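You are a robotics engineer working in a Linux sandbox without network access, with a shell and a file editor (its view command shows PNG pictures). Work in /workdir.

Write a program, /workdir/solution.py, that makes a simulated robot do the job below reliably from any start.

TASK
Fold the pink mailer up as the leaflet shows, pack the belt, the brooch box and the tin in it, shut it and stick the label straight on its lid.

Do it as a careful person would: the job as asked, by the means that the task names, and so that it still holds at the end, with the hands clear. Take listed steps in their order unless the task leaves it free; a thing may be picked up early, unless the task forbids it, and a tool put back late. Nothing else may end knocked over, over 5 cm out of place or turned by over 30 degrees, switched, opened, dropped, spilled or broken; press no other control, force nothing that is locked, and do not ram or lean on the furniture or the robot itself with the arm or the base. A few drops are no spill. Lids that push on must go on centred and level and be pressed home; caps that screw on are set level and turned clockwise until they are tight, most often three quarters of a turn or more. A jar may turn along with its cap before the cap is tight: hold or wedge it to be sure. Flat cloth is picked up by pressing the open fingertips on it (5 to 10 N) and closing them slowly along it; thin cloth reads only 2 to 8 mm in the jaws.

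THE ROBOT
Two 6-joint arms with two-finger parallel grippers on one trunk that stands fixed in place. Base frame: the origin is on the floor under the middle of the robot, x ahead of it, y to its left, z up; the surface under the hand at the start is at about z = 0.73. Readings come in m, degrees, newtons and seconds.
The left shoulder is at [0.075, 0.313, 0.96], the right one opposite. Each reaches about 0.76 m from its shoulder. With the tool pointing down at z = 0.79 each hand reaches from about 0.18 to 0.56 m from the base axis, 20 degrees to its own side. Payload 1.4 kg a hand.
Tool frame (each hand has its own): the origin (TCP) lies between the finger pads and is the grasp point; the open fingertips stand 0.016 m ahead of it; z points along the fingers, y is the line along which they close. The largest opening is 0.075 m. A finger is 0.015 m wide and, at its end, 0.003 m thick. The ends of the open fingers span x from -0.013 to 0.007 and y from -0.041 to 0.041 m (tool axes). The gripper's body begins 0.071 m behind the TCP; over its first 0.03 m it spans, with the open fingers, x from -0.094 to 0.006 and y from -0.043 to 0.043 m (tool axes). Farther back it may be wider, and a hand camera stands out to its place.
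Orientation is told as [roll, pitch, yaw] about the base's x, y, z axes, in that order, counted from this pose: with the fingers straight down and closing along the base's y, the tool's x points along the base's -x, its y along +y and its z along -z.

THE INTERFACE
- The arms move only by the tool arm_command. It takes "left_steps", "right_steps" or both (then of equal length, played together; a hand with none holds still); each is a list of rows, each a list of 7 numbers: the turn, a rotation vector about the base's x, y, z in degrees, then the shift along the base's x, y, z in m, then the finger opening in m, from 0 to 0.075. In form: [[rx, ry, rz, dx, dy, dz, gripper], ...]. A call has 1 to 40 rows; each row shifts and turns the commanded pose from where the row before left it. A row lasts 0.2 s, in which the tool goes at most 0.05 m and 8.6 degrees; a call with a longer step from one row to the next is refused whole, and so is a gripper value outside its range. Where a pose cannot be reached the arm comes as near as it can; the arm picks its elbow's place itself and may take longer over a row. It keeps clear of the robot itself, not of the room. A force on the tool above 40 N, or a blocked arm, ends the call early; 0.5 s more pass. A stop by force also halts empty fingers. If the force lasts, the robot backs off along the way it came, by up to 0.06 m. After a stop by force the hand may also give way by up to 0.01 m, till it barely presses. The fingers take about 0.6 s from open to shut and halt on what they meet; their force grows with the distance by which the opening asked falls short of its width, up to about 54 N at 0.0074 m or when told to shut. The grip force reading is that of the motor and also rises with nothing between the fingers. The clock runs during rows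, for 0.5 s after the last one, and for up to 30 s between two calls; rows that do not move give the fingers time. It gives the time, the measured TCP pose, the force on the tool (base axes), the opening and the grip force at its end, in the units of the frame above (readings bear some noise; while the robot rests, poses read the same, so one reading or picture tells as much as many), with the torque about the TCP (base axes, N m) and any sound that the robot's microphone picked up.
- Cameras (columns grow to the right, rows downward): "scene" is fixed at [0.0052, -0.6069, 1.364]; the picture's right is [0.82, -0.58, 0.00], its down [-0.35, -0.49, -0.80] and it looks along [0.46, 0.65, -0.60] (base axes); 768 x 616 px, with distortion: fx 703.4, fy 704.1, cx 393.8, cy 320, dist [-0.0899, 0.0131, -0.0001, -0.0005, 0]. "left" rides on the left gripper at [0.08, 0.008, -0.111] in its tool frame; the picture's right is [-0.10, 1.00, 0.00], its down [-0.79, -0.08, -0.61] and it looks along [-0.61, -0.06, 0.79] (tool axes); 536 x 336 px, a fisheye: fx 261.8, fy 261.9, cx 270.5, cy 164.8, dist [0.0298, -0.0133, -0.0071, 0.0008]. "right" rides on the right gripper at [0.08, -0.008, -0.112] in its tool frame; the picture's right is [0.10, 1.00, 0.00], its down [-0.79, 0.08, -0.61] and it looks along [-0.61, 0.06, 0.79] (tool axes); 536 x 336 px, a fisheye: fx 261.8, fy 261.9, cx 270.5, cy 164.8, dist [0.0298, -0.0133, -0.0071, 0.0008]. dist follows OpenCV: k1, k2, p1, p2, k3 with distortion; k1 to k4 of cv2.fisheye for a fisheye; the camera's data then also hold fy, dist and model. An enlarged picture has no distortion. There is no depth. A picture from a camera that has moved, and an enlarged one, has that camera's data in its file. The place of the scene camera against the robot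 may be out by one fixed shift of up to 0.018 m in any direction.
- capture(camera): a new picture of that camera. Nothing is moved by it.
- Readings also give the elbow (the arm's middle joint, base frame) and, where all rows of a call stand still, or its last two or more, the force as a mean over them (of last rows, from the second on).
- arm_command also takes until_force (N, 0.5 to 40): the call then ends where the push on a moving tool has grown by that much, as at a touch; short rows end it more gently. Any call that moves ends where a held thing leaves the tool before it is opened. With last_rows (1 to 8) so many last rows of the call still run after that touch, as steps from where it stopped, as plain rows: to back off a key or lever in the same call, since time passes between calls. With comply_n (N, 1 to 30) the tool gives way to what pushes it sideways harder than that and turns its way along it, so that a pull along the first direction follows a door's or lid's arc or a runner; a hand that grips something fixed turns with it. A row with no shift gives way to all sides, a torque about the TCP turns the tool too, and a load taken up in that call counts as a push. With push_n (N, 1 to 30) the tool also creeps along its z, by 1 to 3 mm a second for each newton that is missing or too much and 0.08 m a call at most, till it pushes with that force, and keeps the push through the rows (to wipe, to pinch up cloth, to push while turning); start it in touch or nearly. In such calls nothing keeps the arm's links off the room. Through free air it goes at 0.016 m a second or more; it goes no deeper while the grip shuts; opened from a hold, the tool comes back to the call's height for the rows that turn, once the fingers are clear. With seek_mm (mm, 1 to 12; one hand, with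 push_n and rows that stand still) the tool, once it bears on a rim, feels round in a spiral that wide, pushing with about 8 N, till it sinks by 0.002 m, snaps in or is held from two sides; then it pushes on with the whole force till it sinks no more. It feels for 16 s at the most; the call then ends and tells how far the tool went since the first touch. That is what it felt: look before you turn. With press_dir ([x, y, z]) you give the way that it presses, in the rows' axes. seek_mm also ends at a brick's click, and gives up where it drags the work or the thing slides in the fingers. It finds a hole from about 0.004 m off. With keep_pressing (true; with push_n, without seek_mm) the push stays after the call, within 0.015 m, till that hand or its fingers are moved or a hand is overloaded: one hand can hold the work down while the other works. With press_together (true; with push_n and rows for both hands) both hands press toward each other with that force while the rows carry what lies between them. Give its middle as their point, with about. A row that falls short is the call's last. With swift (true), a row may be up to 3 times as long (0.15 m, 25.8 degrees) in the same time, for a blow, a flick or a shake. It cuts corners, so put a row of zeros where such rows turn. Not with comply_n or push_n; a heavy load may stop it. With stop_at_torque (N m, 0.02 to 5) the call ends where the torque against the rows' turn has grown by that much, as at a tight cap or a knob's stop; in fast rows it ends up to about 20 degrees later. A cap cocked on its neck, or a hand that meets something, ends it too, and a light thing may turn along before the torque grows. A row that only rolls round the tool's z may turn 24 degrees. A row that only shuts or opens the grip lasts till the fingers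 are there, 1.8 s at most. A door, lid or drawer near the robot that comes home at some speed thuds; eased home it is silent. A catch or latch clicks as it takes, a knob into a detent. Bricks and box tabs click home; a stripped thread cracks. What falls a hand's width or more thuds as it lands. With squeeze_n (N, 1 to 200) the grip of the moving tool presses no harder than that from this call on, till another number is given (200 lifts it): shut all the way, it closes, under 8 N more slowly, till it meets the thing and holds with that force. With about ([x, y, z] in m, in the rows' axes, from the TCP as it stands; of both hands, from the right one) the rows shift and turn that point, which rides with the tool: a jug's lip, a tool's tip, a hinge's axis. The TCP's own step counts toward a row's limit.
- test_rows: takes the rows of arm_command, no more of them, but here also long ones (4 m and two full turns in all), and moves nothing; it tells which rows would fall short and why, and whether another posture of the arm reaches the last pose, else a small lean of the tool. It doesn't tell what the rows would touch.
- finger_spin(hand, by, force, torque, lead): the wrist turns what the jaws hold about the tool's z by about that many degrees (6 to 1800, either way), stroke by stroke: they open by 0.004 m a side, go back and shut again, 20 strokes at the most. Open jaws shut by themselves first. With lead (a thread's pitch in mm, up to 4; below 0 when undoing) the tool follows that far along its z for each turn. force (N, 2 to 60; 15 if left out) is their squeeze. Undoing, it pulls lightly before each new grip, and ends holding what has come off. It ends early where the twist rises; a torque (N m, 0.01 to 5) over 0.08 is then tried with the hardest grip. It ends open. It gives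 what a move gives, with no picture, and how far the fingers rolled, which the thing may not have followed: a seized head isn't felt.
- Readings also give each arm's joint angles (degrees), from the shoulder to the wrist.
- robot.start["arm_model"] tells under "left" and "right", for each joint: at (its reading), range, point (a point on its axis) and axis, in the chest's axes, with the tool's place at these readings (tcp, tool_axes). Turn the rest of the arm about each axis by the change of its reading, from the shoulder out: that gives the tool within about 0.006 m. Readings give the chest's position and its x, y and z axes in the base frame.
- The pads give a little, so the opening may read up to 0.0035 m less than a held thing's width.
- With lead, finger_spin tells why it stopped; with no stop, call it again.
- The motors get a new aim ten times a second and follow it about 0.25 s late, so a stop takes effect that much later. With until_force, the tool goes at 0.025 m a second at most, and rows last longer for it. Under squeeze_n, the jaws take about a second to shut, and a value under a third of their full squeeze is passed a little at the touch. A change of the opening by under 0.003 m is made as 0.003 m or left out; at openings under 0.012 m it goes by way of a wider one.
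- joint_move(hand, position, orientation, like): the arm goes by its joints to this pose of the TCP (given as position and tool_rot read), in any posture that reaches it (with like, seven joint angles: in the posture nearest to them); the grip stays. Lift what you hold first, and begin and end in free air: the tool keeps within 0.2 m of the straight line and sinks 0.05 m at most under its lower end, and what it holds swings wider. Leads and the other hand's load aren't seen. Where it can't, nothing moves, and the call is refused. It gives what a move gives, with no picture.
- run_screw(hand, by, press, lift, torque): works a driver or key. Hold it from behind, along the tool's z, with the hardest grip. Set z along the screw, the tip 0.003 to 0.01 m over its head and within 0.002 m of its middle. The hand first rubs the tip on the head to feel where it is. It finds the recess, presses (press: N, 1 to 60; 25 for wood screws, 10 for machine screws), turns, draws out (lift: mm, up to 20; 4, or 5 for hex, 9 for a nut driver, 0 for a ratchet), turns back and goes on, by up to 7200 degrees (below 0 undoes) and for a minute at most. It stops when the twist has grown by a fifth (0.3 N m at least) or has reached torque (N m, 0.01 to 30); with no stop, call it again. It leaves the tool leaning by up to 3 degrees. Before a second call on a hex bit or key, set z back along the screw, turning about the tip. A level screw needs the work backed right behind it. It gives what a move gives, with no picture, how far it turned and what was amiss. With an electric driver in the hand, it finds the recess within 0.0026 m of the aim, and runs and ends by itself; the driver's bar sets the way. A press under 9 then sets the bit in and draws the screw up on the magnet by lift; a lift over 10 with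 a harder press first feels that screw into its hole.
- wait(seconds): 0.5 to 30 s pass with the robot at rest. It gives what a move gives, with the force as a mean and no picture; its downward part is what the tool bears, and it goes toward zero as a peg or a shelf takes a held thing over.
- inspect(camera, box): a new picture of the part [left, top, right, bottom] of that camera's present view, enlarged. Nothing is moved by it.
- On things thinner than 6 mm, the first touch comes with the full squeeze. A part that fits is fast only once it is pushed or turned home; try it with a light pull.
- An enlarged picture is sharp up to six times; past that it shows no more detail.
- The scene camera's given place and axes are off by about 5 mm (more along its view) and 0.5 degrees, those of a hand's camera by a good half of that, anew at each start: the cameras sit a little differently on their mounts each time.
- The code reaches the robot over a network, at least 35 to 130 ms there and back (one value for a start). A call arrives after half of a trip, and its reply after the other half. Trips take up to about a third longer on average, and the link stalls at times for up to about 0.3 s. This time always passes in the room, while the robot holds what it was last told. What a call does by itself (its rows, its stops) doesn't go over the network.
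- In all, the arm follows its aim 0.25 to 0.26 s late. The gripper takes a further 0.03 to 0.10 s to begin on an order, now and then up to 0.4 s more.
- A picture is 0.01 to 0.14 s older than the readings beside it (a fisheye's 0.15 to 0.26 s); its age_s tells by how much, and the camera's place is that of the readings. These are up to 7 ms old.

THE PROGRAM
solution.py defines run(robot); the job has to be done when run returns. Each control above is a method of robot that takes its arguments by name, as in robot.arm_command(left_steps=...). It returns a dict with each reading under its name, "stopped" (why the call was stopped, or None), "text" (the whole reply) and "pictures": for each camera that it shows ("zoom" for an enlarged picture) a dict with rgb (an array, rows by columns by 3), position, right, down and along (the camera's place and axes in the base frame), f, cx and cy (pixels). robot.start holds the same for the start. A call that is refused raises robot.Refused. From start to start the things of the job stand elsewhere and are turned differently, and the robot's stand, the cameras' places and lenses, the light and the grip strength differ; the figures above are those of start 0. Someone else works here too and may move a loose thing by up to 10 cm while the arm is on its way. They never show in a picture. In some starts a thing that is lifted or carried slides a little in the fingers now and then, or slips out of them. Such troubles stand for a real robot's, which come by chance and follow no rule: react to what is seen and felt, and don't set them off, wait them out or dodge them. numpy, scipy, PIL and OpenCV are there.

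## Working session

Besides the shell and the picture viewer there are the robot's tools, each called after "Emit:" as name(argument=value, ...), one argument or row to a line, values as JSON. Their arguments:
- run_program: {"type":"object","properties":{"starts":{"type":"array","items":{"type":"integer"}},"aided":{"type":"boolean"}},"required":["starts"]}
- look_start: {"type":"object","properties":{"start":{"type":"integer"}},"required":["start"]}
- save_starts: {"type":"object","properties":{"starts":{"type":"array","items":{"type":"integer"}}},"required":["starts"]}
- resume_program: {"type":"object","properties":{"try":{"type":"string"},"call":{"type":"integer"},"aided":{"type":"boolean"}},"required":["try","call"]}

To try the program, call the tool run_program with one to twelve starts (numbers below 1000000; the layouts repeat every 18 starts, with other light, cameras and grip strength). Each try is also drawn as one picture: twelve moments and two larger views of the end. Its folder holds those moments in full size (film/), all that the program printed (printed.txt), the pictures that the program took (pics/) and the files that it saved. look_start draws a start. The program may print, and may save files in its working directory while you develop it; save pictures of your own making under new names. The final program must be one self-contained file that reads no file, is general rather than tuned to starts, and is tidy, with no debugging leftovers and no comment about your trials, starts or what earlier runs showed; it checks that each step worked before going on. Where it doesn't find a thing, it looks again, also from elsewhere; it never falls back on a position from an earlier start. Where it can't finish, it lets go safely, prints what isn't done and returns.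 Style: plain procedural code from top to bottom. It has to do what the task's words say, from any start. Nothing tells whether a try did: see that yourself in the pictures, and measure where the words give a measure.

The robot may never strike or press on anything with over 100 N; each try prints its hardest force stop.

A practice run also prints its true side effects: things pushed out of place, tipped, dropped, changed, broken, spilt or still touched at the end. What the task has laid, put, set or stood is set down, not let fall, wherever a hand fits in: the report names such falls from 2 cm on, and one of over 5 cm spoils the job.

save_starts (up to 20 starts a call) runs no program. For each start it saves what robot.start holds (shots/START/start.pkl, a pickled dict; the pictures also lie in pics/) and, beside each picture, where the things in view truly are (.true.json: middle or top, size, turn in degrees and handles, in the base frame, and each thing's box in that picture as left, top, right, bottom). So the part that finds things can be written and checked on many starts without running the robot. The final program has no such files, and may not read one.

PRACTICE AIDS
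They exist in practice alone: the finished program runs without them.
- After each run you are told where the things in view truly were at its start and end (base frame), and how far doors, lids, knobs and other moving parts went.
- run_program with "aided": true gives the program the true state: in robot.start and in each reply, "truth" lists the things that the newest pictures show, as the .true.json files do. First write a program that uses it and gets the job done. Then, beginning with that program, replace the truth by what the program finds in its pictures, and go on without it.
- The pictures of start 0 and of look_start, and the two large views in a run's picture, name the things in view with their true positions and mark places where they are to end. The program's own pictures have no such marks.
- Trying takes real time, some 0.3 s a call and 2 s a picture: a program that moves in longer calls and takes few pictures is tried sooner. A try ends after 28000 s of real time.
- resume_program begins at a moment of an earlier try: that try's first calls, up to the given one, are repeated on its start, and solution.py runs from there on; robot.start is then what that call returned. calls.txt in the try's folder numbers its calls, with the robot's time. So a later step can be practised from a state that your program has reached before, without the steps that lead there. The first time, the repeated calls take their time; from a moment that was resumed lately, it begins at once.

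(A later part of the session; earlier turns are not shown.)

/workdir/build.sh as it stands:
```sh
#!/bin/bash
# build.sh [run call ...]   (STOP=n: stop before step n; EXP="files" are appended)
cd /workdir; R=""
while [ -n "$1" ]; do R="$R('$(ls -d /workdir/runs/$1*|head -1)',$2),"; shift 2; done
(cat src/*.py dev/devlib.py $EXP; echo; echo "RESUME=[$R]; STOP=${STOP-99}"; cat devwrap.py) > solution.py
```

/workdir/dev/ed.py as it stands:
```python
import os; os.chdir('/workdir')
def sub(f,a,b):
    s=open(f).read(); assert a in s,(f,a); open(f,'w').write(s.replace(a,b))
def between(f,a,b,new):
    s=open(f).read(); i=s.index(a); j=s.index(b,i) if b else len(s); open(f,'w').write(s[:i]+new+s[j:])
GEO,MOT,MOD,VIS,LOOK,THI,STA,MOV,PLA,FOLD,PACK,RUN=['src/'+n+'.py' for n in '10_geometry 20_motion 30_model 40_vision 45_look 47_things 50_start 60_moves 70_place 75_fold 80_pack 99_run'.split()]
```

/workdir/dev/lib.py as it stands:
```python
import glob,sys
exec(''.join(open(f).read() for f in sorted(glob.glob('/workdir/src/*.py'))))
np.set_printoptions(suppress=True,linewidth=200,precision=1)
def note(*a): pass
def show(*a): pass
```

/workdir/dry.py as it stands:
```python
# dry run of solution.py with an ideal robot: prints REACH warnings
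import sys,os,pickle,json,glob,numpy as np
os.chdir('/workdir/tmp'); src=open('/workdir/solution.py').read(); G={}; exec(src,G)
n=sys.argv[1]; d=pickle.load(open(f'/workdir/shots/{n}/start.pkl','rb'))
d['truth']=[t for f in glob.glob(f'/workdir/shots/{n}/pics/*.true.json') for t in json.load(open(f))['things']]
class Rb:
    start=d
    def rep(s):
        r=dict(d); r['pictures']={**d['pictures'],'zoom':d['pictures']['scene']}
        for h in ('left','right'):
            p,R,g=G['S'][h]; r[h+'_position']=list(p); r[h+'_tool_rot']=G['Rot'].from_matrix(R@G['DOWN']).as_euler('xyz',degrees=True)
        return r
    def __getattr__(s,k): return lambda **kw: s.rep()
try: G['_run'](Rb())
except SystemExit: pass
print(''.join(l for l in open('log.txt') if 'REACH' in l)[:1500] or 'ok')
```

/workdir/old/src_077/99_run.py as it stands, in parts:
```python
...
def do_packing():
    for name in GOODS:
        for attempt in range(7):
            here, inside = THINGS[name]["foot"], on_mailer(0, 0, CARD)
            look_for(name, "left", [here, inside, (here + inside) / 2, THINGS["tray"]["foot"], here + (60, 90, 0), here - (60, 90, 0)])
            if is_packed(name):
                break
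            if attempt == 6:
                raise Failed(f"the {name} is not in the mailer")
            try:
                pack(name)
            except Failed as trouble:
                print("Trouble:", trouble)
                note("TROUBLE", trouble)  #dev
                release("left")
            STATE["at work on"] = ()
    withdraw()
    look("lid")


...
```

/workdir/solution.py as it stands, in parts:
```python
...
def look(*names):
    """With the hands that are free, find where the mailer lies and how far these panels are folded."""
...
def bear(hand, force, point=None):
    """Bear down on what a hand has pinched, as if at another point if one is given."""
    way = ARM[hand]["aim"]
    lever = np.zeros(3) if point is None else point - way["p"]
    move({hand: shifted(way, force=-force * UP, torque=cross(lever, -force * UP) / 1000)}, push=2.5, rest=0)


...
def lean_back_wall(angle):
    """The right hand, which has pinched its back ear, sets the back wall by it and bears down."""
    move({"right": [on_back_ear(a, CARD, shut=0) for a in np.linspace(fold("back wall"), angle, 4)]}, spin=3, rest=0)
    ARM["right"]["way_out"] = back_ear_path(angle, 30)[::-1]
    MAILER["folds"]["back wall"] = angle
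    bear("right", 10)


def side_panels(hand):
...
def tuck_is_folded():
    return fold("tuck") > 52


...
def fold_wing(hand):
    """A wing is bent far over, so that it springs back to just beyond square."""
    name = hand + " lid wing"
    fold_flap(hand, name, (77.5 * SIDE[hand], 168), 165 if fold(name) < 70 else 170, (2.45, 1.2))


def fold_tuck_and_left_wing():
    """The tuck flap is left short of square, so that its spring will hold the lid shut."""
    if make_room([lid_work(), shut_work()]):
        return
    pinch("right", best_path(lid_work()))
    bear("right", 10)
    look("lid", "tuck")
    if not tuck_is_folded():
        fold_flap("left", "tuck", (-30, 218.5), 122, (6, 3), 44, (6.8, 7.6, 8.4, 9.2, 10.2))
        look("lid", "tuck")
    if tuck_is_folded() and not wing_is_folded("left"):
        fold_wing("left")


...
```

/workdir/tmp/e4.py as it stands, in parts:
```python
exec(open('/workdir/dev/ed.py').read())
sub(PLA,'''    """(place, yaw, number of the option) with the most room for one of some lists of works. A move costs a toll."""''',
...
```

```bash
cd /workdir && cat src/60_moves.py src/70_place.py
```

```text
# ---------------------------------------------------------------- ways of handling the card
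# A hand that is at work has a way out, by which it leaves when it is done or when something goes wrong.

def tool(z, x):
    """Tool axes from directions in the mailer's frame."""
    return axes(along_mailer(*z), along_mailer(*x))


def slanted(tilt, heading, roll=0.0):
    """Tool axes that point down and, by the tilt, along a heading in the mailer's frame (0 is X, 90 is Y)."""
    out = vec(cos(heading), sin(heading), 0)
    R = tool(sin(tilt) * out - cos(tilt) * UP, -out)
    return turn(roll * R[:, 2]) @ R


def overhang(R, thickness=3.0):
    """How far the lowest corner of a fingertip lies under the middle of its end."""
    return 4.0 * abs(R[2, 0]) + thickness * abs(R[2, 1])


def shifted(way, shift=(0, 0, 0), **changes):
    return {**way, "p": way["p"] + shift, **changes}


def slack(way, rise=0.0):
    return shifted(way, rise * UP, force=np.zeros(3), torque=np.zeros(3))


def swung(way, pivot, swing):
    """A waypoint turned about a point by a rotation vector."""
    return dict(way, p=pivot + turn(swing) @ (way["p"] - pivot), R=turn(swing) @ way["R"])


def carried(way, place, yaw):
    """A waypoint as it is when the mailer has gone to another place."""
    T = turn((yaw - MAILER["yaw"]) * UP)
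    return {**way, "p": place + (way["p"] - MAILER["place"]) @ T.T, "R": T @ way["R"], "force": way["force"] @ T.T}


def pause(seconds):
    STATE["reply"] = STATE["robot"].wait(seconds=seconds)


def enter(hand, path, bulk=0.0):
    """Go to the beginning of a path, which is also the way out."""
    travel(hand, path[0], rest=0, bulk=bulk)
    ARM[hand]["way_out"] = path[::-1]


def release(hand, way_out=None):
    """Ease off, open as far as on the way in, and leave."""
    way, out = ARM[hand]["aim"], way_out or ARM[hand]["way_out"]
    ARM[hand]["way_out"] = []
    if out:
        out = out[np.argmin([np.linalg.norm(w["p"] - way["p"]) for w in out]):]
        out = [pose(w["p"], w["R"], w["gap"]) for w in out]
        opened = pose(way["p"], way["R"], out[0]["gap"])
        if opened["gap"] > way.get("shut", way["gap"]) + 3:
            move({hand: slack(way)}, push=3, rest=0)
            out = [opened, opened] + out
        move({hand: out}, speed=11, rest=0, squeeze_n=200)


def withdraw():
    """Both hands let go, the one that holds the mailer down last, and go home."""
    order = sorted(HANDS, key=lambda hand: ARM[hand].get("holding", False))
    for hand in order:
        release(hand)
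        ARM[hand]["holding"] = False
    STATE["at work on"] = ()
    for hand in order[::-1]:
        go_home(hand)


def go_home(hand):
    way = ARM[hand]["aim"]
    if np.linalg.norm(way["p"] - home(hand)["p"]) > 15:
        travel(hand, home(hand), rest=0)
    if not ARM[hand]["exact"]:
        jump(hand, home(hand))


def land(hand, way):
    """From above a place, come down gently and then press as the waypoint says."""
    move({hand: slack(way, 5)}, speed=8, rest=0)
    if np.linalg.norm(true_pose(hand)[0] - slack(way, 5)["p"]) > 15:
        raise Failed(f"something is in the {hand} hand's way")
    move({hand: [slack(way, -1.5), shifted(way, force=-4 * UP)]}, speed=1.5, push=1, rest=0)
    move({hand: way}, push=3)


def press_on(hand, way, force, entry=25 * UP):
    enter(hand, [shifted(slack(way), entry), slack(way, 8), slack(way)])
    land(hand, shifted(way, force=-force * UP))
    show(hand, "press")  #dev


def holding_pose(hand, spots, beside, folds, force, gaps, entry=25 * UP, toll=0.0):
    """A pose to press at one of some spots, out of the way of the other hand and of the coming folds, or None.

    Each spot costs a toll more than the one before it.
    """
    best, least = None, np.inf
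    for (rank, gap), (number, spot) in product(enumerate(gaps), enumerate(spots)):
        level = (np.abs(JAW_LINE[:, 2]) < 0.02) | (gap == 0)
        k = knot((*spot, CARD)[:3], -UP, [{}, *folds], -force * UP, gap, only=level & (POINTING[:, 2] < -0.55))
        stances, cost, _ = knot_costs(hand, k, beside)
        cost = cost + crowding(hand, shifted(slack(knot_pose(k, stances)), entry), k["shapes"][:1], beside[:1])
        cost = cost + 0.01 * np.degrees(np.arccos(-POINTING[stances, 2])) ** 2 + 60 * rank + toll * number
        if len(cost) and cost.min() < least:
            best, least = knot_pose(k, stances[cost.argmin()]), cost.min()
    note("hold", hand, least)  #dev
    return best


def hold(hand, spots, beside, folds, force=18.0, gaps=(60, 40, 0)):
    """Press the mailer down while the other hand works on it."""
    way = holding_pose(hand, spots, beside, folds, force, gaps)
    if way is None:
        raise Failed(f"there is no room for the {hand} hand to hold the mailer")
    press_on(hand, way, force)
    ARM[hand]["holding"] = True


def pinch(hand, path):
    """Go in along a path and shut the fingers on the faces of a panel."""
    enter(hand, path)
    settle(hand)
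    move({hand: path[1:]}, speed=10)
    settle(hand)
    move({hand: shifted(path[-1], gap=CARD, shut=0)}, rest=3, squeeze_n=200)
    show(hand, f"pinched {read_gap(hand):.1f}")  #dev
    if not 1 < read_gap(hand) < 5:
        raise Failed(f"the {hand} hand did not get hold of the card")
    ARM[hand]["holding"] = True


def bear(hand, force, point=None):
    """Bear down on what a hand has pinched, as if at another point if one is given."""
    way = ARM[hand]["aim"]
    lever = np.zeros(3) if point is None else point - way["p"]
    move({hand: shifted(way, force=-force * UP, torque=cross(lever, -force * UP) / 1000)}, push=2.5, rest=0)


def softness(hand, direction):
    """Millimetres by which the fingertips give to a newton."""
    slopes = direction @ jacobian(hand, ARM[hand]["q"])[:3]
    return float((np.degrees(slopes) / 1000 / STIFFNESS) @ slopes)


def follow(hand, path, hinge, axis, most=3.0):
    """Push a flap round its crease, as hard as it takes to keep up with the waypoints. A pinching hand bears the push."""
    holder, extra, moved = other(hand), 0.0, np.zeros(3)
    grip, (p0, R0) = ARM[holder]["aim"], true_pose(holder)
    for aim in path:
        lag, aimed = 0.0, cross(axis, contact(aim) - hinge)
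        for _ in range(3):
            way = shifted(aim, moved, force=turn(-lag / 2 * axis) @ (aim["force"] + extra * unit(aimed)))
            if "shut" in grip:
                back = -0.8 * way["force"] * (1, 1, 0)
                brace = dict(grip, force=grip["force"] + back, torque=cross(way["p"] - grip["p"], back) / 1000)
                move({hand: way, holder: brace}, speed=8, push=2, rest=0)
                p, R = true_pose(holder)
                moved = p + R @ R0.T @ (hinge - p0) - hinge
            else:
                move({hand: way}, speed=6, push=2, rest=0)
            p, R = true_pose(hand)
            got = cross(axis, contact(dict(way, p=p, R=R)) - hinge - moved)
            lag = angle_of(got @ aimed, cross(got, aimed) @ axis)
            note(f"lag {lag:.0f} r {np.linalg.norm(got):.0f} extra {extra:.1f} moved {moved.round()}", tstr())  #dev
            behind = np.radians(lag) * np.linalg.norm(aimed)
            last, extra = extra, float(np.clip(extra + 0.7 * behind / softness(hand, unit(aimed)), -0.7, most))
            if lag < 10 or last == most:
                break
        if lag > 45:
            raise Failed(f"a flap does not give way to the {hand} hand")


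def fold_flap(hand, name, spot, top, forces, reach=42):
    """Fold a flap over with the shut fingers, while the other hand holds the mailer. The spot is on its crease."""
    start, hinge, frame = fold(name), on_panel(name, *spot), panel_axes(name, {name: 0})
    out, face = PANELS[name]["out"] @ frame, frame[2]

    def at(angle, r=reach, away=0.0, share=1.0, rise=0.0):
        push = -sin(angle) * out + cos(angle) * face
        point = hinge + r * (cos(angle) * out + sin(angle) * face) - (CARD / 2 + away) * push + rise * UP
        force = share * (np.interp(angle, (55, 90), forces) if start < 20 else forces[1])
        return knot(point, push, {name: angle}, force * push, only=POINTING @ push > -0.5, panel=name)

    angles = np.linspace(start, top, int((top - start) / 15) + 2)[1:]
    path = plan(hand, [at(start, reach + 26, 14, 0, 20), at(start, away=12, share=0), at(start, share=0),
                       *(at(angle) for angle in angles)])
    grip = ARM[other(hand)]["aim"]
    enter(hand, path)
    move({hand: path[1]}, speed=10)
    settle(hand)
    move({hand: path[2]}, speed=6, rest=0)
    follow(hand, path[3:], on_mailer(*hinge), along_mailer(*cross(out, face)))
    pause(2)
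    closeup(); show(hand, name)  #dev
    rest = MAILER["folds"][name] = 0.6 * (top - 9)
    back = [slack(way) for way, angle in zip(path[2:], (start, *angles)) if angle > rest - 28][::-1]
    away = least_crowded(hand, ([shifted(back[-1], a * along_mailer(*out) + b * UP)] for a, b in ((35, 15), (20, 25), (8, 25))))[1]
    move({hand: back + (away or []), other(hand): grip}, speed=12, rest=0)
    ARM[hand]["way_out"] = []


# ---------------------------------------------------------------- bringing the mailer to where the hands have room

BEST_PLACE, BEST_YAW = vec(360, -15), -90.0
BASE_CORNERS = [(-70, -56, 0), (70, -56, 0)]


def outline_points():
    return np.vstack([PANELS[name]["cuts"][::3, :2] @ R[:, :2].T + t for name, (R, t) in folded().items()])


def can_slide(outline, place, yaw):
    """Whether the mailer can go straight to a place without brushing anything."""
    places = [(MAILER["place"] + t * (place - MAILER["place"]), MAILER["yaw"] + t * (yaw - MAILER["yaw"])) for t in np.linspace(0, 1, 9)]
    points = np.array([p + outline @ turn(a * UP).T for p, a in places])
    rooms = (box_gaps(points, [box]).min(1) for box in ROOM.values())
    return all(room.min() > min(room[0] - 2, 10) and room[-1] > min(room[0] - 1, 14) for room in rooms)


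def work(hand, paths, holds=(), shapes=(), tolls=0.0):
    """A hand, the paths that it may choose from, and the poses in which the other hand could hold the mailer meanwhile.

    Paths that come close to the card in one of some shapes cost a toll.
    """
    paths = list(paths)
    ways = stacked([stacked(path if len(path) < 5 else path[:3] + path[4::3] + path[-1:]) for path in paths])
    tolls = tolls + np.zeros(len(paths))
    for frames in shapes:
        tolls += (np.maximum(CARD_ROOM - card_gaps(arm_balls(hand, ways), frames), 0) ** 2).sum(2).max(1)
    order = np.argsort(tolls, kind="stable")
    return dict(hand=hand, paths=[paths[i] for i in order], ways=some(ways, order), holds=holds and stacked(holds), tolls=tolls[order])


def presses(hand, spot, force):
    return [pose(on_mailer(*(*spot, CARD)[:3]), slanted(tilt, 90 + SIDE[hand] * heading, roll), 0, -force * UP)
            for tilt in (12, 34) for heading in (30, 80, 130, 180) for roll in (-60, 0, 60, 180)]


def some(ways, which):
    return {key: value[which] for key, value in ways.items()}


def choose(job, place, yaw, limit=np.inf):
    """How short of room the hands would be at a work if the mailer lay at a place, and by which path."""
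    hand, ways, best = job["hand"], carried(job["ways"], place, yaw), (limit, None)
    reached = np.flatnonzero(inverse(hand, ways["p"], ways["R"])[1].min(1) > 3)
    for first in range(0, len(reached), 12):
        batch = reached[first:first + 12]
        for cost, i in zip(crowding(hand, some(ways, batch), [], []).max(1) + job["tolls"][batch], batch):
            if job["holds"] and cost < best[0] - 10:
                cost += crowding(other(hand), carried(job["holds"], place, yaw), [], [some(ways, (i, k)) for k in (1, -3, -1)]).min()
            if cost < best[0] - 10:
                best = (cost, job["paths"][i])
            if best[0] < 15 + job["tolls"][i]:
                return best
    return best


def best_path(job):
    cost, path = choose(job, MAILER["place"], MAILER["yaw"])
    note("room", job["hand"], cost)  #dev
    if path is None:
        raise Failed(f"there is no room for the {job['hand']} hand to work")
    return path


def find_place(options, supported=BASE_CORNERS, toll=0.0):
    """(place, yaw, number of the option) with the most room for one of some lists of works. A move costs a toll.

    If no such place can be reached in one move, it is the best place on the way.
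    """
    outline, here = in_mailer(outline_points()), vec(*MAILER["place"][:2], MAILER["yaw"])
    spots = np.stack(np.meshgrid(np.arange(270, 481, 8), np.arange(-210, 151, 15), np.arange(-130, -49, 8)), -1).reshape(-1, 3)
    spots = np.vstack([here, spots])
    costs = (((spots - (*BEST_PLACE, BEST_YAW)) / (10, 25, 4)) ** 2).sum(1) + 0.05 * np.linalg.norm(spots - here, axis=1)
    costs[1:] += toll + 200 * STATE["drags"]
    least, best = 1500.0 + 200 * STATE["drags"], None
    for i in np.argsort(costs):
        if costs[i] >= least:
            break
        place, yaw = vec(*spots[i, :2], MAILER["place"][2]), float(spots[i, 2])
        if (place + supported @ turn(yaw * UP).T)[:, 0].min() > STATE["table edge"] + 6 * (i > 0) and can_slide(outline, place, yaw):
            if best is None and np.abs(spots[i] - here).max() > 15:
                best = (place, yaw, 0)
            for number, works in enumerate(options):
                cost = costs[i] + 30 * number
                for job in works:
                    cost += choose(job, place, yaw, least - cost + 1)[0] if cost < least else 0
                if cost < least:
                    least, best = cost, (place, yaw, number)
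    if best is None:
        raise Failed("there is no place where the hands have room")
    note("place", least, *best)  #dev
    return best


def is_here(place, yaw):
    return np.linalg.norm(place - MAILER["place"]) < 1 and abs(yaw - MAILER["yaw"]) < 1


def slide(hand, place, yaw):
    """Move the mailer by a wall that the hand has pinched."""
    way = slack(ARM[hand]["aim"])
    goal = carried(way, place, yaw)
    move({hand: [way, slack(way, 2), slack(goal, 2), goal]}, speed=10, spin=3)
    ARM[hand]["way_out"] = [carried(w, place, yaw) for w in ARM[hand]["way_out"]]
    MAILER.update(place=place, yaw=yaw)


def front_pinches(hand, place, yaw, angle=90.0):
    """Paths onto the front wall from the hand's own side, each with its pose at the place where the mailer is to go."""
    s, lean = SIDE[hand], turn((angle - 90) * along_mailer(-1, 0, 0))
    for tilt in (38, 30, 22, 46):
        for x in (38, 30):
            way = pose(on_mailer(s * x, -54 - 34.5 * cos(angle), 36 * sin(angle)), lean @ slanted(tilt, 90 + 90 * s), 32)
            yield [shifted(way, 45 * UP), way, carried(shifted(way, force=-10 * UP), place, yaw)]


def front_holds(hands=HANDS):
    return [work(hand, front_pinches(hand, MAILER["place"], MAILER["yaw"], 80)) for hand in hands]


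def hands_for_front():
    """The hands that have room to take the front wall where it now is."""
    return [job["hand"] for job in front_holds(HANDS[::-1]) if choose(job, MAILER["place"], MAILER["yaw"], 900)[1]]


def front_grip(hands, place, yaw):
    """(hand, path) to pinch the front wall by and take it to a place. The path is None if no hand has room."""
    lid = [{name: frame for name, frame in folded().items() if "lid" in name or name == "tuck"}]
    plans = [(*least_crowded(hand, (path for path in front_pinches(hand, place, yaw, fold("front wall"))
                                    if crowding(hand, stacked(path[:2]), lid, []).max() < 500), [], []), hand) for hand in hands]
    _, path, hand = min(plans, key=lambda plan: plan[0])
    note("room", hand, _)  #dev
    return hand, path


def hold_front(hands, place, yaw):
    """Pinch the front wall with the hand that has most room, set it upright and slide the mailer to a place."""
    hand, path = front_grip(hands, place, yaw)
    if path is None:
        raise Failed("there is no room to take hold of the front wall")
    go_home(other(hand))
    pinch(hand, path[:2])
    set_front_upright(hand)
    slide(hand, place, yaw)
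    return hand


def make_room(works, toll=80.0):
    """Slide the mailer by its front wall if it lies badly for some works, and a hand can. Tells whether it did."""
    place, yaw, _ = find_place([works + front_holds([hand]) for hand in hands_for_front()] or [works], toll=toll)
    if is_here(place, yaw) or front_grip(HANDS, place, yaw)[1] is None:
        return False
    hold_front(HANDS, place, yaw)
    return True


def set_front_upright(hand, angle=90.0):
    upright = swung(ARM[hand]["aim"], on_mailer(0, -54, CARD / 2), along_mailer(fold("front wall") - angle, 0, 0))
    move({hand: upright}, spin=3, rest=0)
    MAILER["folds"]["front wall"] = 90.0


def drag(place, yaw, spreads=(170, 135, 195, 105), height=CARD):
    """Press the shut fingers of both hands on the card, far apart, and move the mailer."""
    force = 6.0
    choices = {hand: [way for x in spreads for way in presses(hand, (SIDE[hand] * x, 0, height), force)] for hand in HANDS}

    def stroke(way):
        goal = carried(way, place, yaw)
        rub = force * (0.5 * unit(goal["p"] - way["p"] + 1e-6) - UP)
        return [way, dict(way, force=rub), dict(goal, force=rub)]

    def costs(hand, beside):
        ways = stroke(stacked(choices[hand]))
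        return np.linspace(0, 30, len(choices[hand])) + sum(
            crowding(hand, way, [folded()] * (i == 0), [stroke(theirs)[i] for theirs in beside]) for i, way in enumerate(ways))

    alone = costs("left", [])
    lefts = np.argsort(alone)[:12]
    pairs = np.array([alone[i] + costs("right", [choices["left"][i]]) for i in lefts])
    note("room both", pairs.min())  #dev
    if np.isinf(pairs.min()):
        raise Failed("there is no room to move the mailer")
    i, k = np.unravel_index(pairs.argmin(), pairs.shape)
    paths = {"left": stroke(choices["left"][lefts[i]]), "right": stroke(choices["right"][k])}
    STATE["drags"] += 1
    for hand, path in paths.items():
        press_on(hand, path[0], force)
    move(paths, speed=6, spin=2, push=2)
    closeup(); show("left", "dragged"); show("right", "dragged")  #dev
    ends = {hand: slack(dict(path[-1], p=vec(*true_pose(hand)[0][:2], path[-1]["p"][2]))) for hand, path in paths.items()}
    move({hand: [dict(end, force=-force * UP), end, slack(end, 25)] for hand, end in ends.items()}, push=2, speed=8, rest=0)
    for hand in HANDS:
        ARM[hand]["way_out"] = []
    MAILER.update(place=place, yaw=yaw)
```

```bash
cd /workdir && cat dev/dry.py; awk '{print}' tmp/f_all.txt | python3 -c "
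import sys,re
for l in sys.stdin:
    m=re.search(r'c=([\d.]+) d=([-\d.]+),([-\d.]+),([-\d.]+)',l)
    if not m: print('??',l.strip()); continue
    c,dx,dy,da=map(float,m.groups())
    bad=[ (n,a,b,c2) for n,a,b,c2 in re.findall(r'(\w+):(-?\d+)>(-?\d+)/(-?\d+)',l) if abs(int(b)-int(c2))>9]
    if bad or c<0.75 or abs(dx)>6 or abs(dy)>6: print(l.strip()[:200])
"
```

```text
# dry run: python3 dev/dry.py LAYOUT[,LAYOUT..] [first [last]]  or  RUN:CALL [last];  V=1 explains each plan
import sys,os,pickle,time
exec(open('/workdir/dev/lib.py').read()); exec(open('/workdir/dev/layouts.py').read())
V=os.environ.get('V'); OUT=[]
def note(*a):
    if isinstance(a[0],str) and a[0] in('room','plan','hold','no plan at','TROUBLE','no view','place','drag to'):
        if V: print(' ',*[round(x) if isinstance(x,float) and x<1e9 else x for x in a])
        elif a[0] in('room','plan','hold'): OUT.append(f'{a[0][0]}{a[1][0].upper()}{a[2]:.0f}')
        else: OUT.append(' '.join(str(round(x) if isinstance(x,float) else x) for x in a))
def closeup(*a,**k): pass
keep=closeup
snap=pause=things=lab=settle=fit_mailer=calibrate=closeup
tstr=lambda:''
[exec(open('/workdir/'+f).read(),globals()) for f in os.environ.get('EXP','').split()]
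if V: exec(open('/workdir/dev/explain.py').read())
def take(h): return {'x':1}
def look_for(name,hand,places):
    if name=='label' and hand=='left': THINGS[name]=dict(foot=places[0],yaw=0)
    if not view_over(hand,places[0]): OUT.append('noview:'+name)
    furnish()
def spot(*a): return True
def locate(*a): return dict(clearness=0)
_push=push_aside
def push_aside(name):
    _push(name); THINGS[name]['foot']=on_mailer(43*GOODS[name]['side'],GOODS[name]['spot'][1],3)
class Rb:
    class Refused(Exception): pass
    start=pickle.load(open('/workdir/shots/16/start.pkl','rb'))
def play(ways,**o):
    for way in ways:
        for h in way: row_to(h,way[h])
    w={h:ARM[h]['aim'] for h in HANDS}; STATE['heard']+='click'*(fold('front wall')==90 and STATE.get('chg',0)>0)
    v=min(room_gaps(h,w[h],[w[other(h)]]).min() for h in ways[0])
    if v<0: OUT.append(f'!!{"".join(h[0] for h in ways[0])}{in_mailer(w[h]["p"]).round()}{v:.0f}'+str([(h[0],room_gaps(h,w[h],[]).min().round().item(),int(room_gaps(h,w[h],[w[other(h)]]).argmin())) for h in ways[0]]))
    return len(ways),None
def jump(h,w): ARM[h]['exact']=True
def true_pose(h): return (ARM[h]['aim']['p'],ARM[h]['aim']['R']) if 'aim' in ARM[h] else read_pose(h)
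def read_gap(h): return ARM[h]['aim']['gap'] if 'aim' in ARM[h] else 75
_cw=change_walls
def change_walls(*a): _cw(*a); STATE['chg']=1
_repeat=repeat
def repeat(step,done,panels,tries):
    for _ in range(tries):
        if done(): return
        step(); withdraw()
        if os.environ.get('LOOK'): look()
        if fold('right back ear')>0 and fold('left outer wall')<10: MAILER['folds']['back wall']=74
    raise Failed('tries')
if not os.environ.get('LOOK'): look=closeup
def go(first,last):
    for s in STEPS[first:last]:
        t=time.time(); OUT.clear()
        if V: print('--',s.__name__)
        try: s()
        except Failed as e: print('  ',s.__name__,*OUT,'FAILED',e); break
        print('  ',s.__name__,*OUT,f'({time.time()-t:.0f}s)',flush=True)
if ':' in sys.argv[1]:
    run,call=sys.argv[1].split(':')
    S=pickle.load(open(glob.glob(f'/workdir/runs/{run}*')[0]+f'/state_{call}.pkl','rb'))
    for k,v in S['g'].items():
        if k in globals(): globals()[k].clear(); globals()[k].update(v)
    STATE['robot']=Rb(); go(S['i'],int(sys.argv[2]) if len(sys.argv)>2 else 99)
else:
  for i in map(int,sys.argv[1].split(',')):
    start_arms(Rb()); set_layout(i); print('layout',i,MAIL[i])
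    for h in HANDS: row_to(h,home(h))
    STATE['table edge']=outline_points()[:,0].min()-8
    if os.environ.get('LOOK'): survey()
    go(1,int(sys.argv[2]) if len(sys.argv)>2 else 99)
089_49_1487 6 c=0.88 d=0.9,-1.4,0.8 tilt=0 t=1.0 l:-3>-2/-1 t:25>41/19 llw:0>-1/-1
089_49_1525 3 c=0.93 d=-0.7,-1.1,1.0 tilt=0 t=0.5 l:-2>-4/-3 t:25>35/19 llw:-1>1/-1?
089_49_1624 3 c=0.88 d=-0.7,0.6,1.0 tilt=0 t=0.5 l:-3>-4/-3 t:20>37/19 llw:-2>1/-1?
089_49_1701 6 c=0.90 d=0.4,-0.8,0.0 tilt=0 t=1.1 l:-4>-3/-1 t:25>30/20 llw:65>1/-1
089_49_1739 3 c=0.93 d=-0.5,1.4,1.7 tilt=0 t=0.5 l:-3>-3/-2 t:30>73/20 llw:1>-0/-1?
089_51_1362 3 c=0.88 d=-0.9,-1.9,-0.4 tilt=0 t=0.5 l:-2>-5/-1 t:13>24/12 llw:-1>0/0?
089_51_1517 3 c=0.92 d=-0.1,-0.4,-0.7 tilt=0 t=0.5 l:-1>-1/0 t:71>104/70 rlw:0>2/1
089_53_1681 3 c=0.93 d=-0.0,-1.3,0.2 tilt=0 t=0.6 l:-2>-2/-1 t:71>100/70 rlw:0>2/0
089_53_1858 6 c=0.98 d=0.0,0.5,0.5 tilt=0 t=0.9 l:90>106/91 t:90>78/88
089_61_1357 3 c=0.91 d=-1.4,-0.5,0.7 tilt=0 t=0.5 l:3>2/3 t:0>21/0 llw:0>0/1?
089_62_1931 6 c=0.97 d=2.3,-0.8,0.3 tilt=0 t=0.9 l:90>94/91 t:90>76/88
092_64_1011 6 c=0.91 d=-0.1,0.7,0.6 tilt=0 t=2.2 row:90>45/44 riw:100>35/2
092_64_1210 6 c=0.93 d=0.7,-6.9,0.4 tilt=0 t=0.9 row:90>37/35? riw:100>26/-0
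092_64_1242 3 c=0.89 d=-1.5,-6.9,1.1 tilt=0 t=0.3
092_64_1411 6 c=0.92 d=1.3,-5.7,0.4 tilt=0 t=0.9 row:90>35/34? riw:100>27/-1
092_64_1439 3 c=0.89 d=-2.0,-6.3,1.2 tilt=0 t=0.3
092_64_1608 6 c=0.92 d=0.9,-5.8,1.3 tilt=0 t=0.9 row:90>35/35? riw:100>27/-1
092_72_0987 6 c=0.90 d=1.3,2.3,0.5 tilt=0 t=1.7 row:90>47/46? riw:100>30/2
092_72_1196 6 c=0.89 d=1.4,-4.8,0.4 tilt=0 t=1.0 row:90>6/10 riw:100>86/70
092_72_1389 6 c=0.91 d=2.2,-4.7,0.2 tilt=0 t=1.0 row:90>6/9 riw:100>85/69
092_72_1588 6 c=0.89 d=1.7,-5.2,0.4 tilt=0 t=0.9 row:90>6/9 riw:100>89/70
092_73_0514 3 c=0.45 d=-2.0,17.0,-9.6 tilt=0 t=6.8 bw:82>91/80
092_73_1058 6 c=0.74 d=7.3,-21.3,-14.2 tilt=0 t=2.5 row:90>52/43 riw:100>22/11
092_73_1103 6 c=0.89 d=2.3,-2.2,0.7 tilt=0 t=1.8 row:53>46/42 riw:21>25/11
```

```bash
cd /workdir && cat src/44_fit.py src/45_look.py
```

```text
# ---------------------------------------------------------------- fitting the folded mailer to pictures

def family(name, without=()):
    """A panel and those that hang on it."""
    return [name] + [kin for child, panel in PANELS.items() if panel["parent"] == name and child not in without
                     for kin in family(child, without)]


def rims(mailer, names):
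    """Points round some panels, the directions along and out of their rims, and the panels' normals."""
    frames, parts = panel_frames(mailer), []
    for name in names:
        (R, t), rim = frames[name], PANELS[name]["rim"]
        parts.append([rim[:, :2] @ R[:, :2].T + t, rim[:, 2:] @ R[:, :2].T, rim[:, :1:-1] * (1, -1) @ R[:, :2].T, R[:, 2] + 0 * rim[:, :1]])
    return np.concatenate(parts, 1)


def near_face(view, rim):
    """A rim's points on the face that the camera sees, and how squarely it sees it."""
    facing = dot(unit(view["eye"] - rim[0]), rim[3])
    return rim[0] + np.sign(facing) * CARD / 2 * rim[3], np.abs(facing[..., 0])


def rim_scores(view, rim, width, shifts=0.0):
    """1 where a rim has card within it and another tone outside, -1 far from any card, 0 where it is hidden."""
    points, facing = near_face(view, rim)
    across, pixels = edge_pixels(view, points, rim[1], rim[2])[1], project(view, points + shifts)
    inner, outer = (sample(view["tones"], pixels + k * width * across) for k in (-1, 1))
    card = np.clip((pinkness(inner) - 0.025) / 0.04, 0, 1)
    contrast = ((inner - outer)[..., :3] ** 2).sum(-1) + 6 * np.maximum(pinkness(inner - outer), 0) ** 2
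    weight = np.minimum(facing / 0.25, 1) * (1 - inner[..., 3]) * (1 - outer[..., 3])
    return weight * card * contrast / (contrast + 0.04) - np.clip((sample(view["off card"], pixels) - width - 2) / 4, 0, 1)


def on_show(view, frames, rim):
    return first_hit(frames, view["eye"], (rim[0] - rim[2]).reshape(-1, 3)).reshape(rim.shape[1:-1]) > 0.975


def on_skyline(view, frames, rim):
    return np.isinf(first_hit(frames, view["eye"], rim[0] + 4 * rim[2]))


def fit_place(views, mailer, width, reach, without=(), count=1):
    """The best places within so many steps of the width, as mailers."""
    steps = np.arange(-reach, reach + 1) * width
    spins, shifts = steps[np.abs(steps) < 100] / 2, plane_grid(steps, steps, 0).reshape(-1, 1, 3)
    rim, scores = rims(mailer, family("base", without))[:, ::1 + int(width / 4)], np.zeros((len(spins), len(shifts)))
    for view in views:
        shown = rim[:, on_show(view, panel_frames(mailer), rim)]
        shown[0] -= mailer["place"]
        for score, spin in zip(scores, spins if shown.size else ()):
            turned = shown @ turn(spin * UP).T
            turned[0] += mailer["place"]
            score += rim_scores(view, turned, width, shifts).sum(1)
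    best = []
    for i, k in zip(*np.unravel_index(np.argsort(-scores, axis=None), scores.shape)):
        place = mailer["place"] + shifts[k, 0]
        if all(np.linalg.norm(place - found["place"]) > 3 * width for found in best):
            best.append(dict(mailer, place=place, yaw=mailer["yaw"] + spins[i]))
        if len(best) == count:
            break
    return best


def refolded(mailer, angles):
    """The mailer with some folds changed. A wall's narrow top bends as much as its inner wall does."""
    tops = {name.replace("inner wall", "wall top"): angle for name, angle in angles.items()}
    return dict(mailer, folds={name: float(angle) for name, angle in {**mailer["folds"], **angles, **tops}.items()})


def covered(view, mailer, names):
    """The pixels that some panels cover, at half the picture's size."""
    mask, frames = np.zeros(view["off card"][::2, ::2].shape, np.uint8), panel_frames(mailer)
    for R, t, rim in ((*frames[name], PANELS[name]["rim"]) for name in names if "wall top" not in name):
        cv2.fillPoly(mask, [np.round(project(view, rim[:, :2] @ R[:, :2].T + t) / 2).astype(np.int32)], 1)
    return mask


def off_table(view):
    """The pixels that look past the table's edge, where the floor may have the card's colour."""
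    edge, mask = STATE["table edge"], np.zeros_like(view["off card"])
    corners = edge_samples([[(edge, -900), (edge, 900), (edge - 700, 900), (edge - 700, -900), (edge, -900)]], 15)[:, :2]
    return cv2.fillPoly(mask, [project(view, np.c_[corners, 0 * corners[:, 0] + MAILER["place"][2]]).astype(np.int32)], 1)


def fit_fold(views, mailer, name, without):
    """The fold at which a panel's rim shows best, and at which it accounts for card that no other panel does."""
    held = any(ARM[hand]["way_out"] for hand in HANDS)
    most = 121 if name != "lid" else fold(name) + 15 if held else 184 - mailer["folds"].get("back wall", 0)
    angles, panels = np.arange(-6, min(most, 121), 3.0), family(name, without)
    choices = [refolded(mailer, {name: angle}) for angle in angles]
    rim = np.stack([rims(choice, panels) for choice in choices], 1)
    rest = {kin: frame for kin, frame in panel_frames(mailer).items() if kin not in family(name)}
    others, total = rims(mailer, rest), -np.minimum(np.abs(angles - fold(name)), 30) / 5
    for view in views:
        taken = np.zeros_like(view["off card"])
        for pixel in project(view, others[0, on_show(view, rest, others)]):
            cv2.circle(taken, tuple(map(round, pixel)), 4, 1, -1)
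        scores = rim_scores(view, rim, 3.5)
        worth = on_show(view, rest, rim) * (1 - 0.7 * sample(taken, project(view, rim[0])))
        gains = np.minimum(0.5 - np.minimum(view["off card"] / 3, 1.5), 0.5 - view["off table"] / 2)
        gains = gains * (1 - view["behind arms"]) * (1 - view["glare"])
        gains = gains[::2, ::2] * (1 - cv2.dilate(covered(view, mailer, rest), np.ones((3, 3))))
        total += np.where(scores > 0, worth * scores, scores).sum(1)
        total += [(gains * covered(view, choice, panels)).sum() / 15 for choice in choices]
    return choices[total.argmax()]


def polish(views, mailer, names):
    """Fit the place, the folds and the small errors of the cameras' poses to the edges. Gives the mailer and the mended views."""
    count = 3 + len(names)
    spread = np.r_[10, 10, 5, [8] * len(names), np.tile([1.5] * 3 + [0.35] * 3, len(views))]

    def changed(x):
        moved = dict(mailer, place=mailer["place"] + (x[0], x[1], 0), yaw=mailer["yaw"] + x[2])
        return (refolded(moved, {name: mailer["folds"][name] + more for name, more in zip(names, x[3:])}),
                [dict(view, eye=view["eye"] + e[:3], axes=turn(e[3:]) @ view["axes"]) for view, e in zip(views, x[count:].reshape(-1, 6))])

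    def misses(x):
        model, cameras = changed(x)
        rim = rims(model, PANELS)
        return np.concatenate([dot(project(view, near_face(view, rim[:, use])[0]) - found, across)[:, 0]
                               for view, (use, found, across) in zip(cameras, matches)])

    x = np.zeros(len(spread))
    for reach in (6, 5, 4, 3, 2.5):
        (model, cameras), matches = changed(x), []
        rim, frames = rims(model, PANELS), panel_frames(model)
        for view in cameras:
            points, facing = near_face(view, rim)
            pixels, across = edge_pixels(view, points, rim[1], rim[2])
            shift, drop = nearest_drop(view, pixels, across, reach)
            use = (on_show(view, frames, rim) & (on_skyline(view, frames, rim) | IS_CUT) & (facing > 0.2) & (drop > 3)
                   & (sample(view["behind arms"], pixels) < 0.1))
            matches.append((use, (pixels + shift[:, None] * across)[use], across[use]))
        owner = np.repeat(np.arange(len(views)), [use.sum() for use, _, _ in matches])
        steps = np.vstack([np.eye(len(x))[:count], np.c_[np.zeros((6, count)), np.tile(np.eye(6), len(views))]])
        miss = misses(x)
        slope = np.array([(misses(x + 0.01 * step) - miss) / 0.01 for step in steps]).T
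        slope = np.hstack([slope[:, :count], *(slope[:, count:] * (owner == k)[:, None] for k in range(len(views)))])
        step = np.zeros(len(x))
        for _ in range(5):
            weighted = slope / (1 + ((miss + slope @ step) / (reach / 4)) ** 2)[:, None] / 2
            step = -np.linalg.solve(weighted.T @ slope + np.diag(spread ** -2), weighted.T @ miss + x / spread ** 2)
        x = x + step
    return changed(x)


def clearness_of(views, mailer):
    """The share of the mailer's outline that has pink within it and none outside."""
    rim, frames, hits, count = rims(mailer, PANELS), panel_frames(mailer), 0, 10
    for view in views:
        shown = rim[:, on_skyline(view, frames, rim) & (near_face(view, rim)[1] > 0.2)]
        if shown.size:
            pixels, across = edge_pixels(view, near_face(view, shown)[0], shown[1], shown[2])
            inner, outer = (sample(view["tones"], pixels + k * across) for k in (-4, 4))
            unsure = sample(view["glare"], pixels - 4 * across) + sample(view["off table"], pixels + 4 * across)
            seen = inner[:, 3] + outer[:, 3] + unsure == 0
            hits, count = hits + (seen & (pinkness(inner - outer) > 0.03)).sum(), count + seen.sum()
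    return hits / count


def fit_near(views, mailer, names, doubtful):
    """(mailer, how clearly it shows) from a guess at its place, which is found without the doubtful panels."""
    for _ in range(3):
        guess = mailer
        for width, reach in ((6, 3), (3, 2)):
            mailer, = fit_place(views, dict(mailer, folds=MAILER["folds"]), width, reach, doubtful)
        for name in names:
            mailer = fit_fold(views, mailer, name, names)
        mailer, mended = polish(views, mailer, names)
        if np.linalg.norm(mailer["place"] - guess["place"]) + 2 * abs(mailer["yaw"] - guess["yaw"]) < 15:
            break
    return mailer, clearness_of(mended, mailer)


def fit_mailer(views, names):
    """Find where the mailer lies and how far some panels are folded. Tells whether it was made out."""
    names = [name for name in PANELS if name in names and name not in STATE["locked"] and "wall top" not in name]
    views = [{**view, "off table": off_table(view)} for view in views]
    fits = [fit_near(views, dict(MAILER), names, names)]
    if fits[0][1] < 0.8:
        fits.append(fit_near(views, dict(MAILER), names, ()))
    if max(clearness for _, clearness in fits) < 0.68:
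        fits += [fit_near(views, guess, names, names) for guess in fit_place(views, dict(MAILER), 11, 12, names, 5)]
    mailer, clearness = max(fits, key=lambda fit: fit[1])
    report(views, names, mailer, clearness)  #dev
    if clearness > 0.5:
        MAILER.update(mailer)
    return clearness > 0.5


# ---------------------------------------------------------------- looking at the mailer as it is folded

def view_poses(hand, eye, target):
    """Poses, rolled every way, in which the hand's camera sees a target just over its fingers."""
    place, camera_axes = ARM[hand]["camera"]
    ahead = unit(target - eye)
    aimed = axes(ahead, cross(ahead, Y_AXIS + 0.01)) @ turn(vec(-13, 0, 0)) @ camera_axes.T
    R = np.array([turn(roll * ahead) @ aimed for roll in range(0, 360, 15)])
    return pose(eye - R @ place, R, 75)


def view_from(hand, eyes, target):
    """A picture from the first of some places that the hand's camera can take, or None."""
    for eye in eyes:
        ways = view_poses(hand, eye, target)
        q, margin = inverse(hand, ways["p"], ways["R"])
        fit = np.flatnonzero((margin > 10) & (clearance(hand, ways) > 35))
        if len(fit):
            best = fit[np.abs(q[fit] - ARM[hand]["q"]).sum(1).argmin()]
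            if attempt(travel, hand, pose(ways["p"][best], ways["R"][best], 75), 2):
                return take(hand)
    note("no view", hand, in_mailer(eyes[0]))  #dev
    return None


def mailer_views(hand, higher):
    s = SIDE[hand]
    views = []
    for x, y, z in ((190, -90, 270), (270, 50, 230), (70, -30, 380)):
        eyes = [on_mailer(s * (x + dx), y + dy, z + dz + higher) for dx, dy, dz in
                ((0, 0, 0), (0, 0, 35), (30, 25, 35), (30, -30, 35), (60, 0, 70), (0, 50, 70), (90, -40, 70))]
        views.append(view_from(hand, eyes, on_mailer(0, 15, 55)))
    go_home(hand)
    return [view for view in views if view]


def look(*names):
    """With the hands that are free, find where the mailer lies and how far these panels are folded."""
    for higher in (0, 60, 120):
        views = [view for hand in HANDS if not ARM[hand]["way_out"] for view in mailer_views(hand, higher)]
        if views and fit_mailer(views, names):
            return
    raise Failed("the mailer cannot be made out")
```

```bash
cd /workdir && python3 - <<'E'
exec(open('/workdir/dev/ed.py').read())
sub(PACK,'''    bear("right", 10)
    look("lid", "tuck")
    if not tuck_is_folded():''','''    bear("right", 10)
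    look("lid")
    if not tuck_is_folded():''')
sub(PACK,'''    look("lid", "tuck")
    fold_wing("right")''','''    look("lid")
    fold_wing("right")''')
E
./build.sh && python3 -c "import ast;ast.parse(open('/workdir/solution.py').read())" && tail -c 1500 solution.py
```

```text
sh()
                return r
            return f
    globals()['WRAP']=W; w=W(); first=0
    if RESUME:
        C=[(pickle.load(open(f'{d}/state_{n}.pkl','rb')),n) for d,n in RESUME]
        S,W.n=min(C,key=lambda c:abs(c[0]['g']['STATE']['reply']['time']-robot.start['time'])+100*sum(np.abs(vec(*c[0]['g']['STATE']['reply'][h+'_position'])-robot.start[h+'_position']).sum() for h in HANDS)); W.start=S['start']
        for k,v in S['g'].items(): globals()[k].clear(); globals()[k].update(v)
        STATE['robot']=w; first=S['i']
    else: start_arms(w); absorb(W.start)
    pickle.dump((W.n,'start',{},W.start),out)
    def save(i):
        g={k:dict(globals()[k]) for k in('ARM','MAILER','ROOM','STATE','T0','TRUTH','THINGS')}; g['STATE'].pop('robot')
        pickle.dump(dict(i=i,g=g,start=W.start),open(f'state_{W.n}.pkl','wb'))
    globals()['SAVE']=lambda:(save(W.i),note('saved'))
    plain=look
    def saving_look(*names):
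        plain(*names)
        if not any(ARM[h]['way_out'] for h in HANDS): save(W.i); note('saved')
    globals()['look']=saving_look
    for i,step in enumerate(STEPS+[None]):
        if i<first: continue
        W.i=i; save(i)
        note('=====',i,getattr(step,'__name__',''),f"t={STATE['reply']['time']:.0f} real={time.time()-T_START:.0f}")
        if step is None or i>=STOP: break
        try: step()
        except Exception as e:
            note('EXC',''.join(traceback.format_exc().splitlines(True)[-8:])); print('FAILED',step.__name__,repr(e)); return
```

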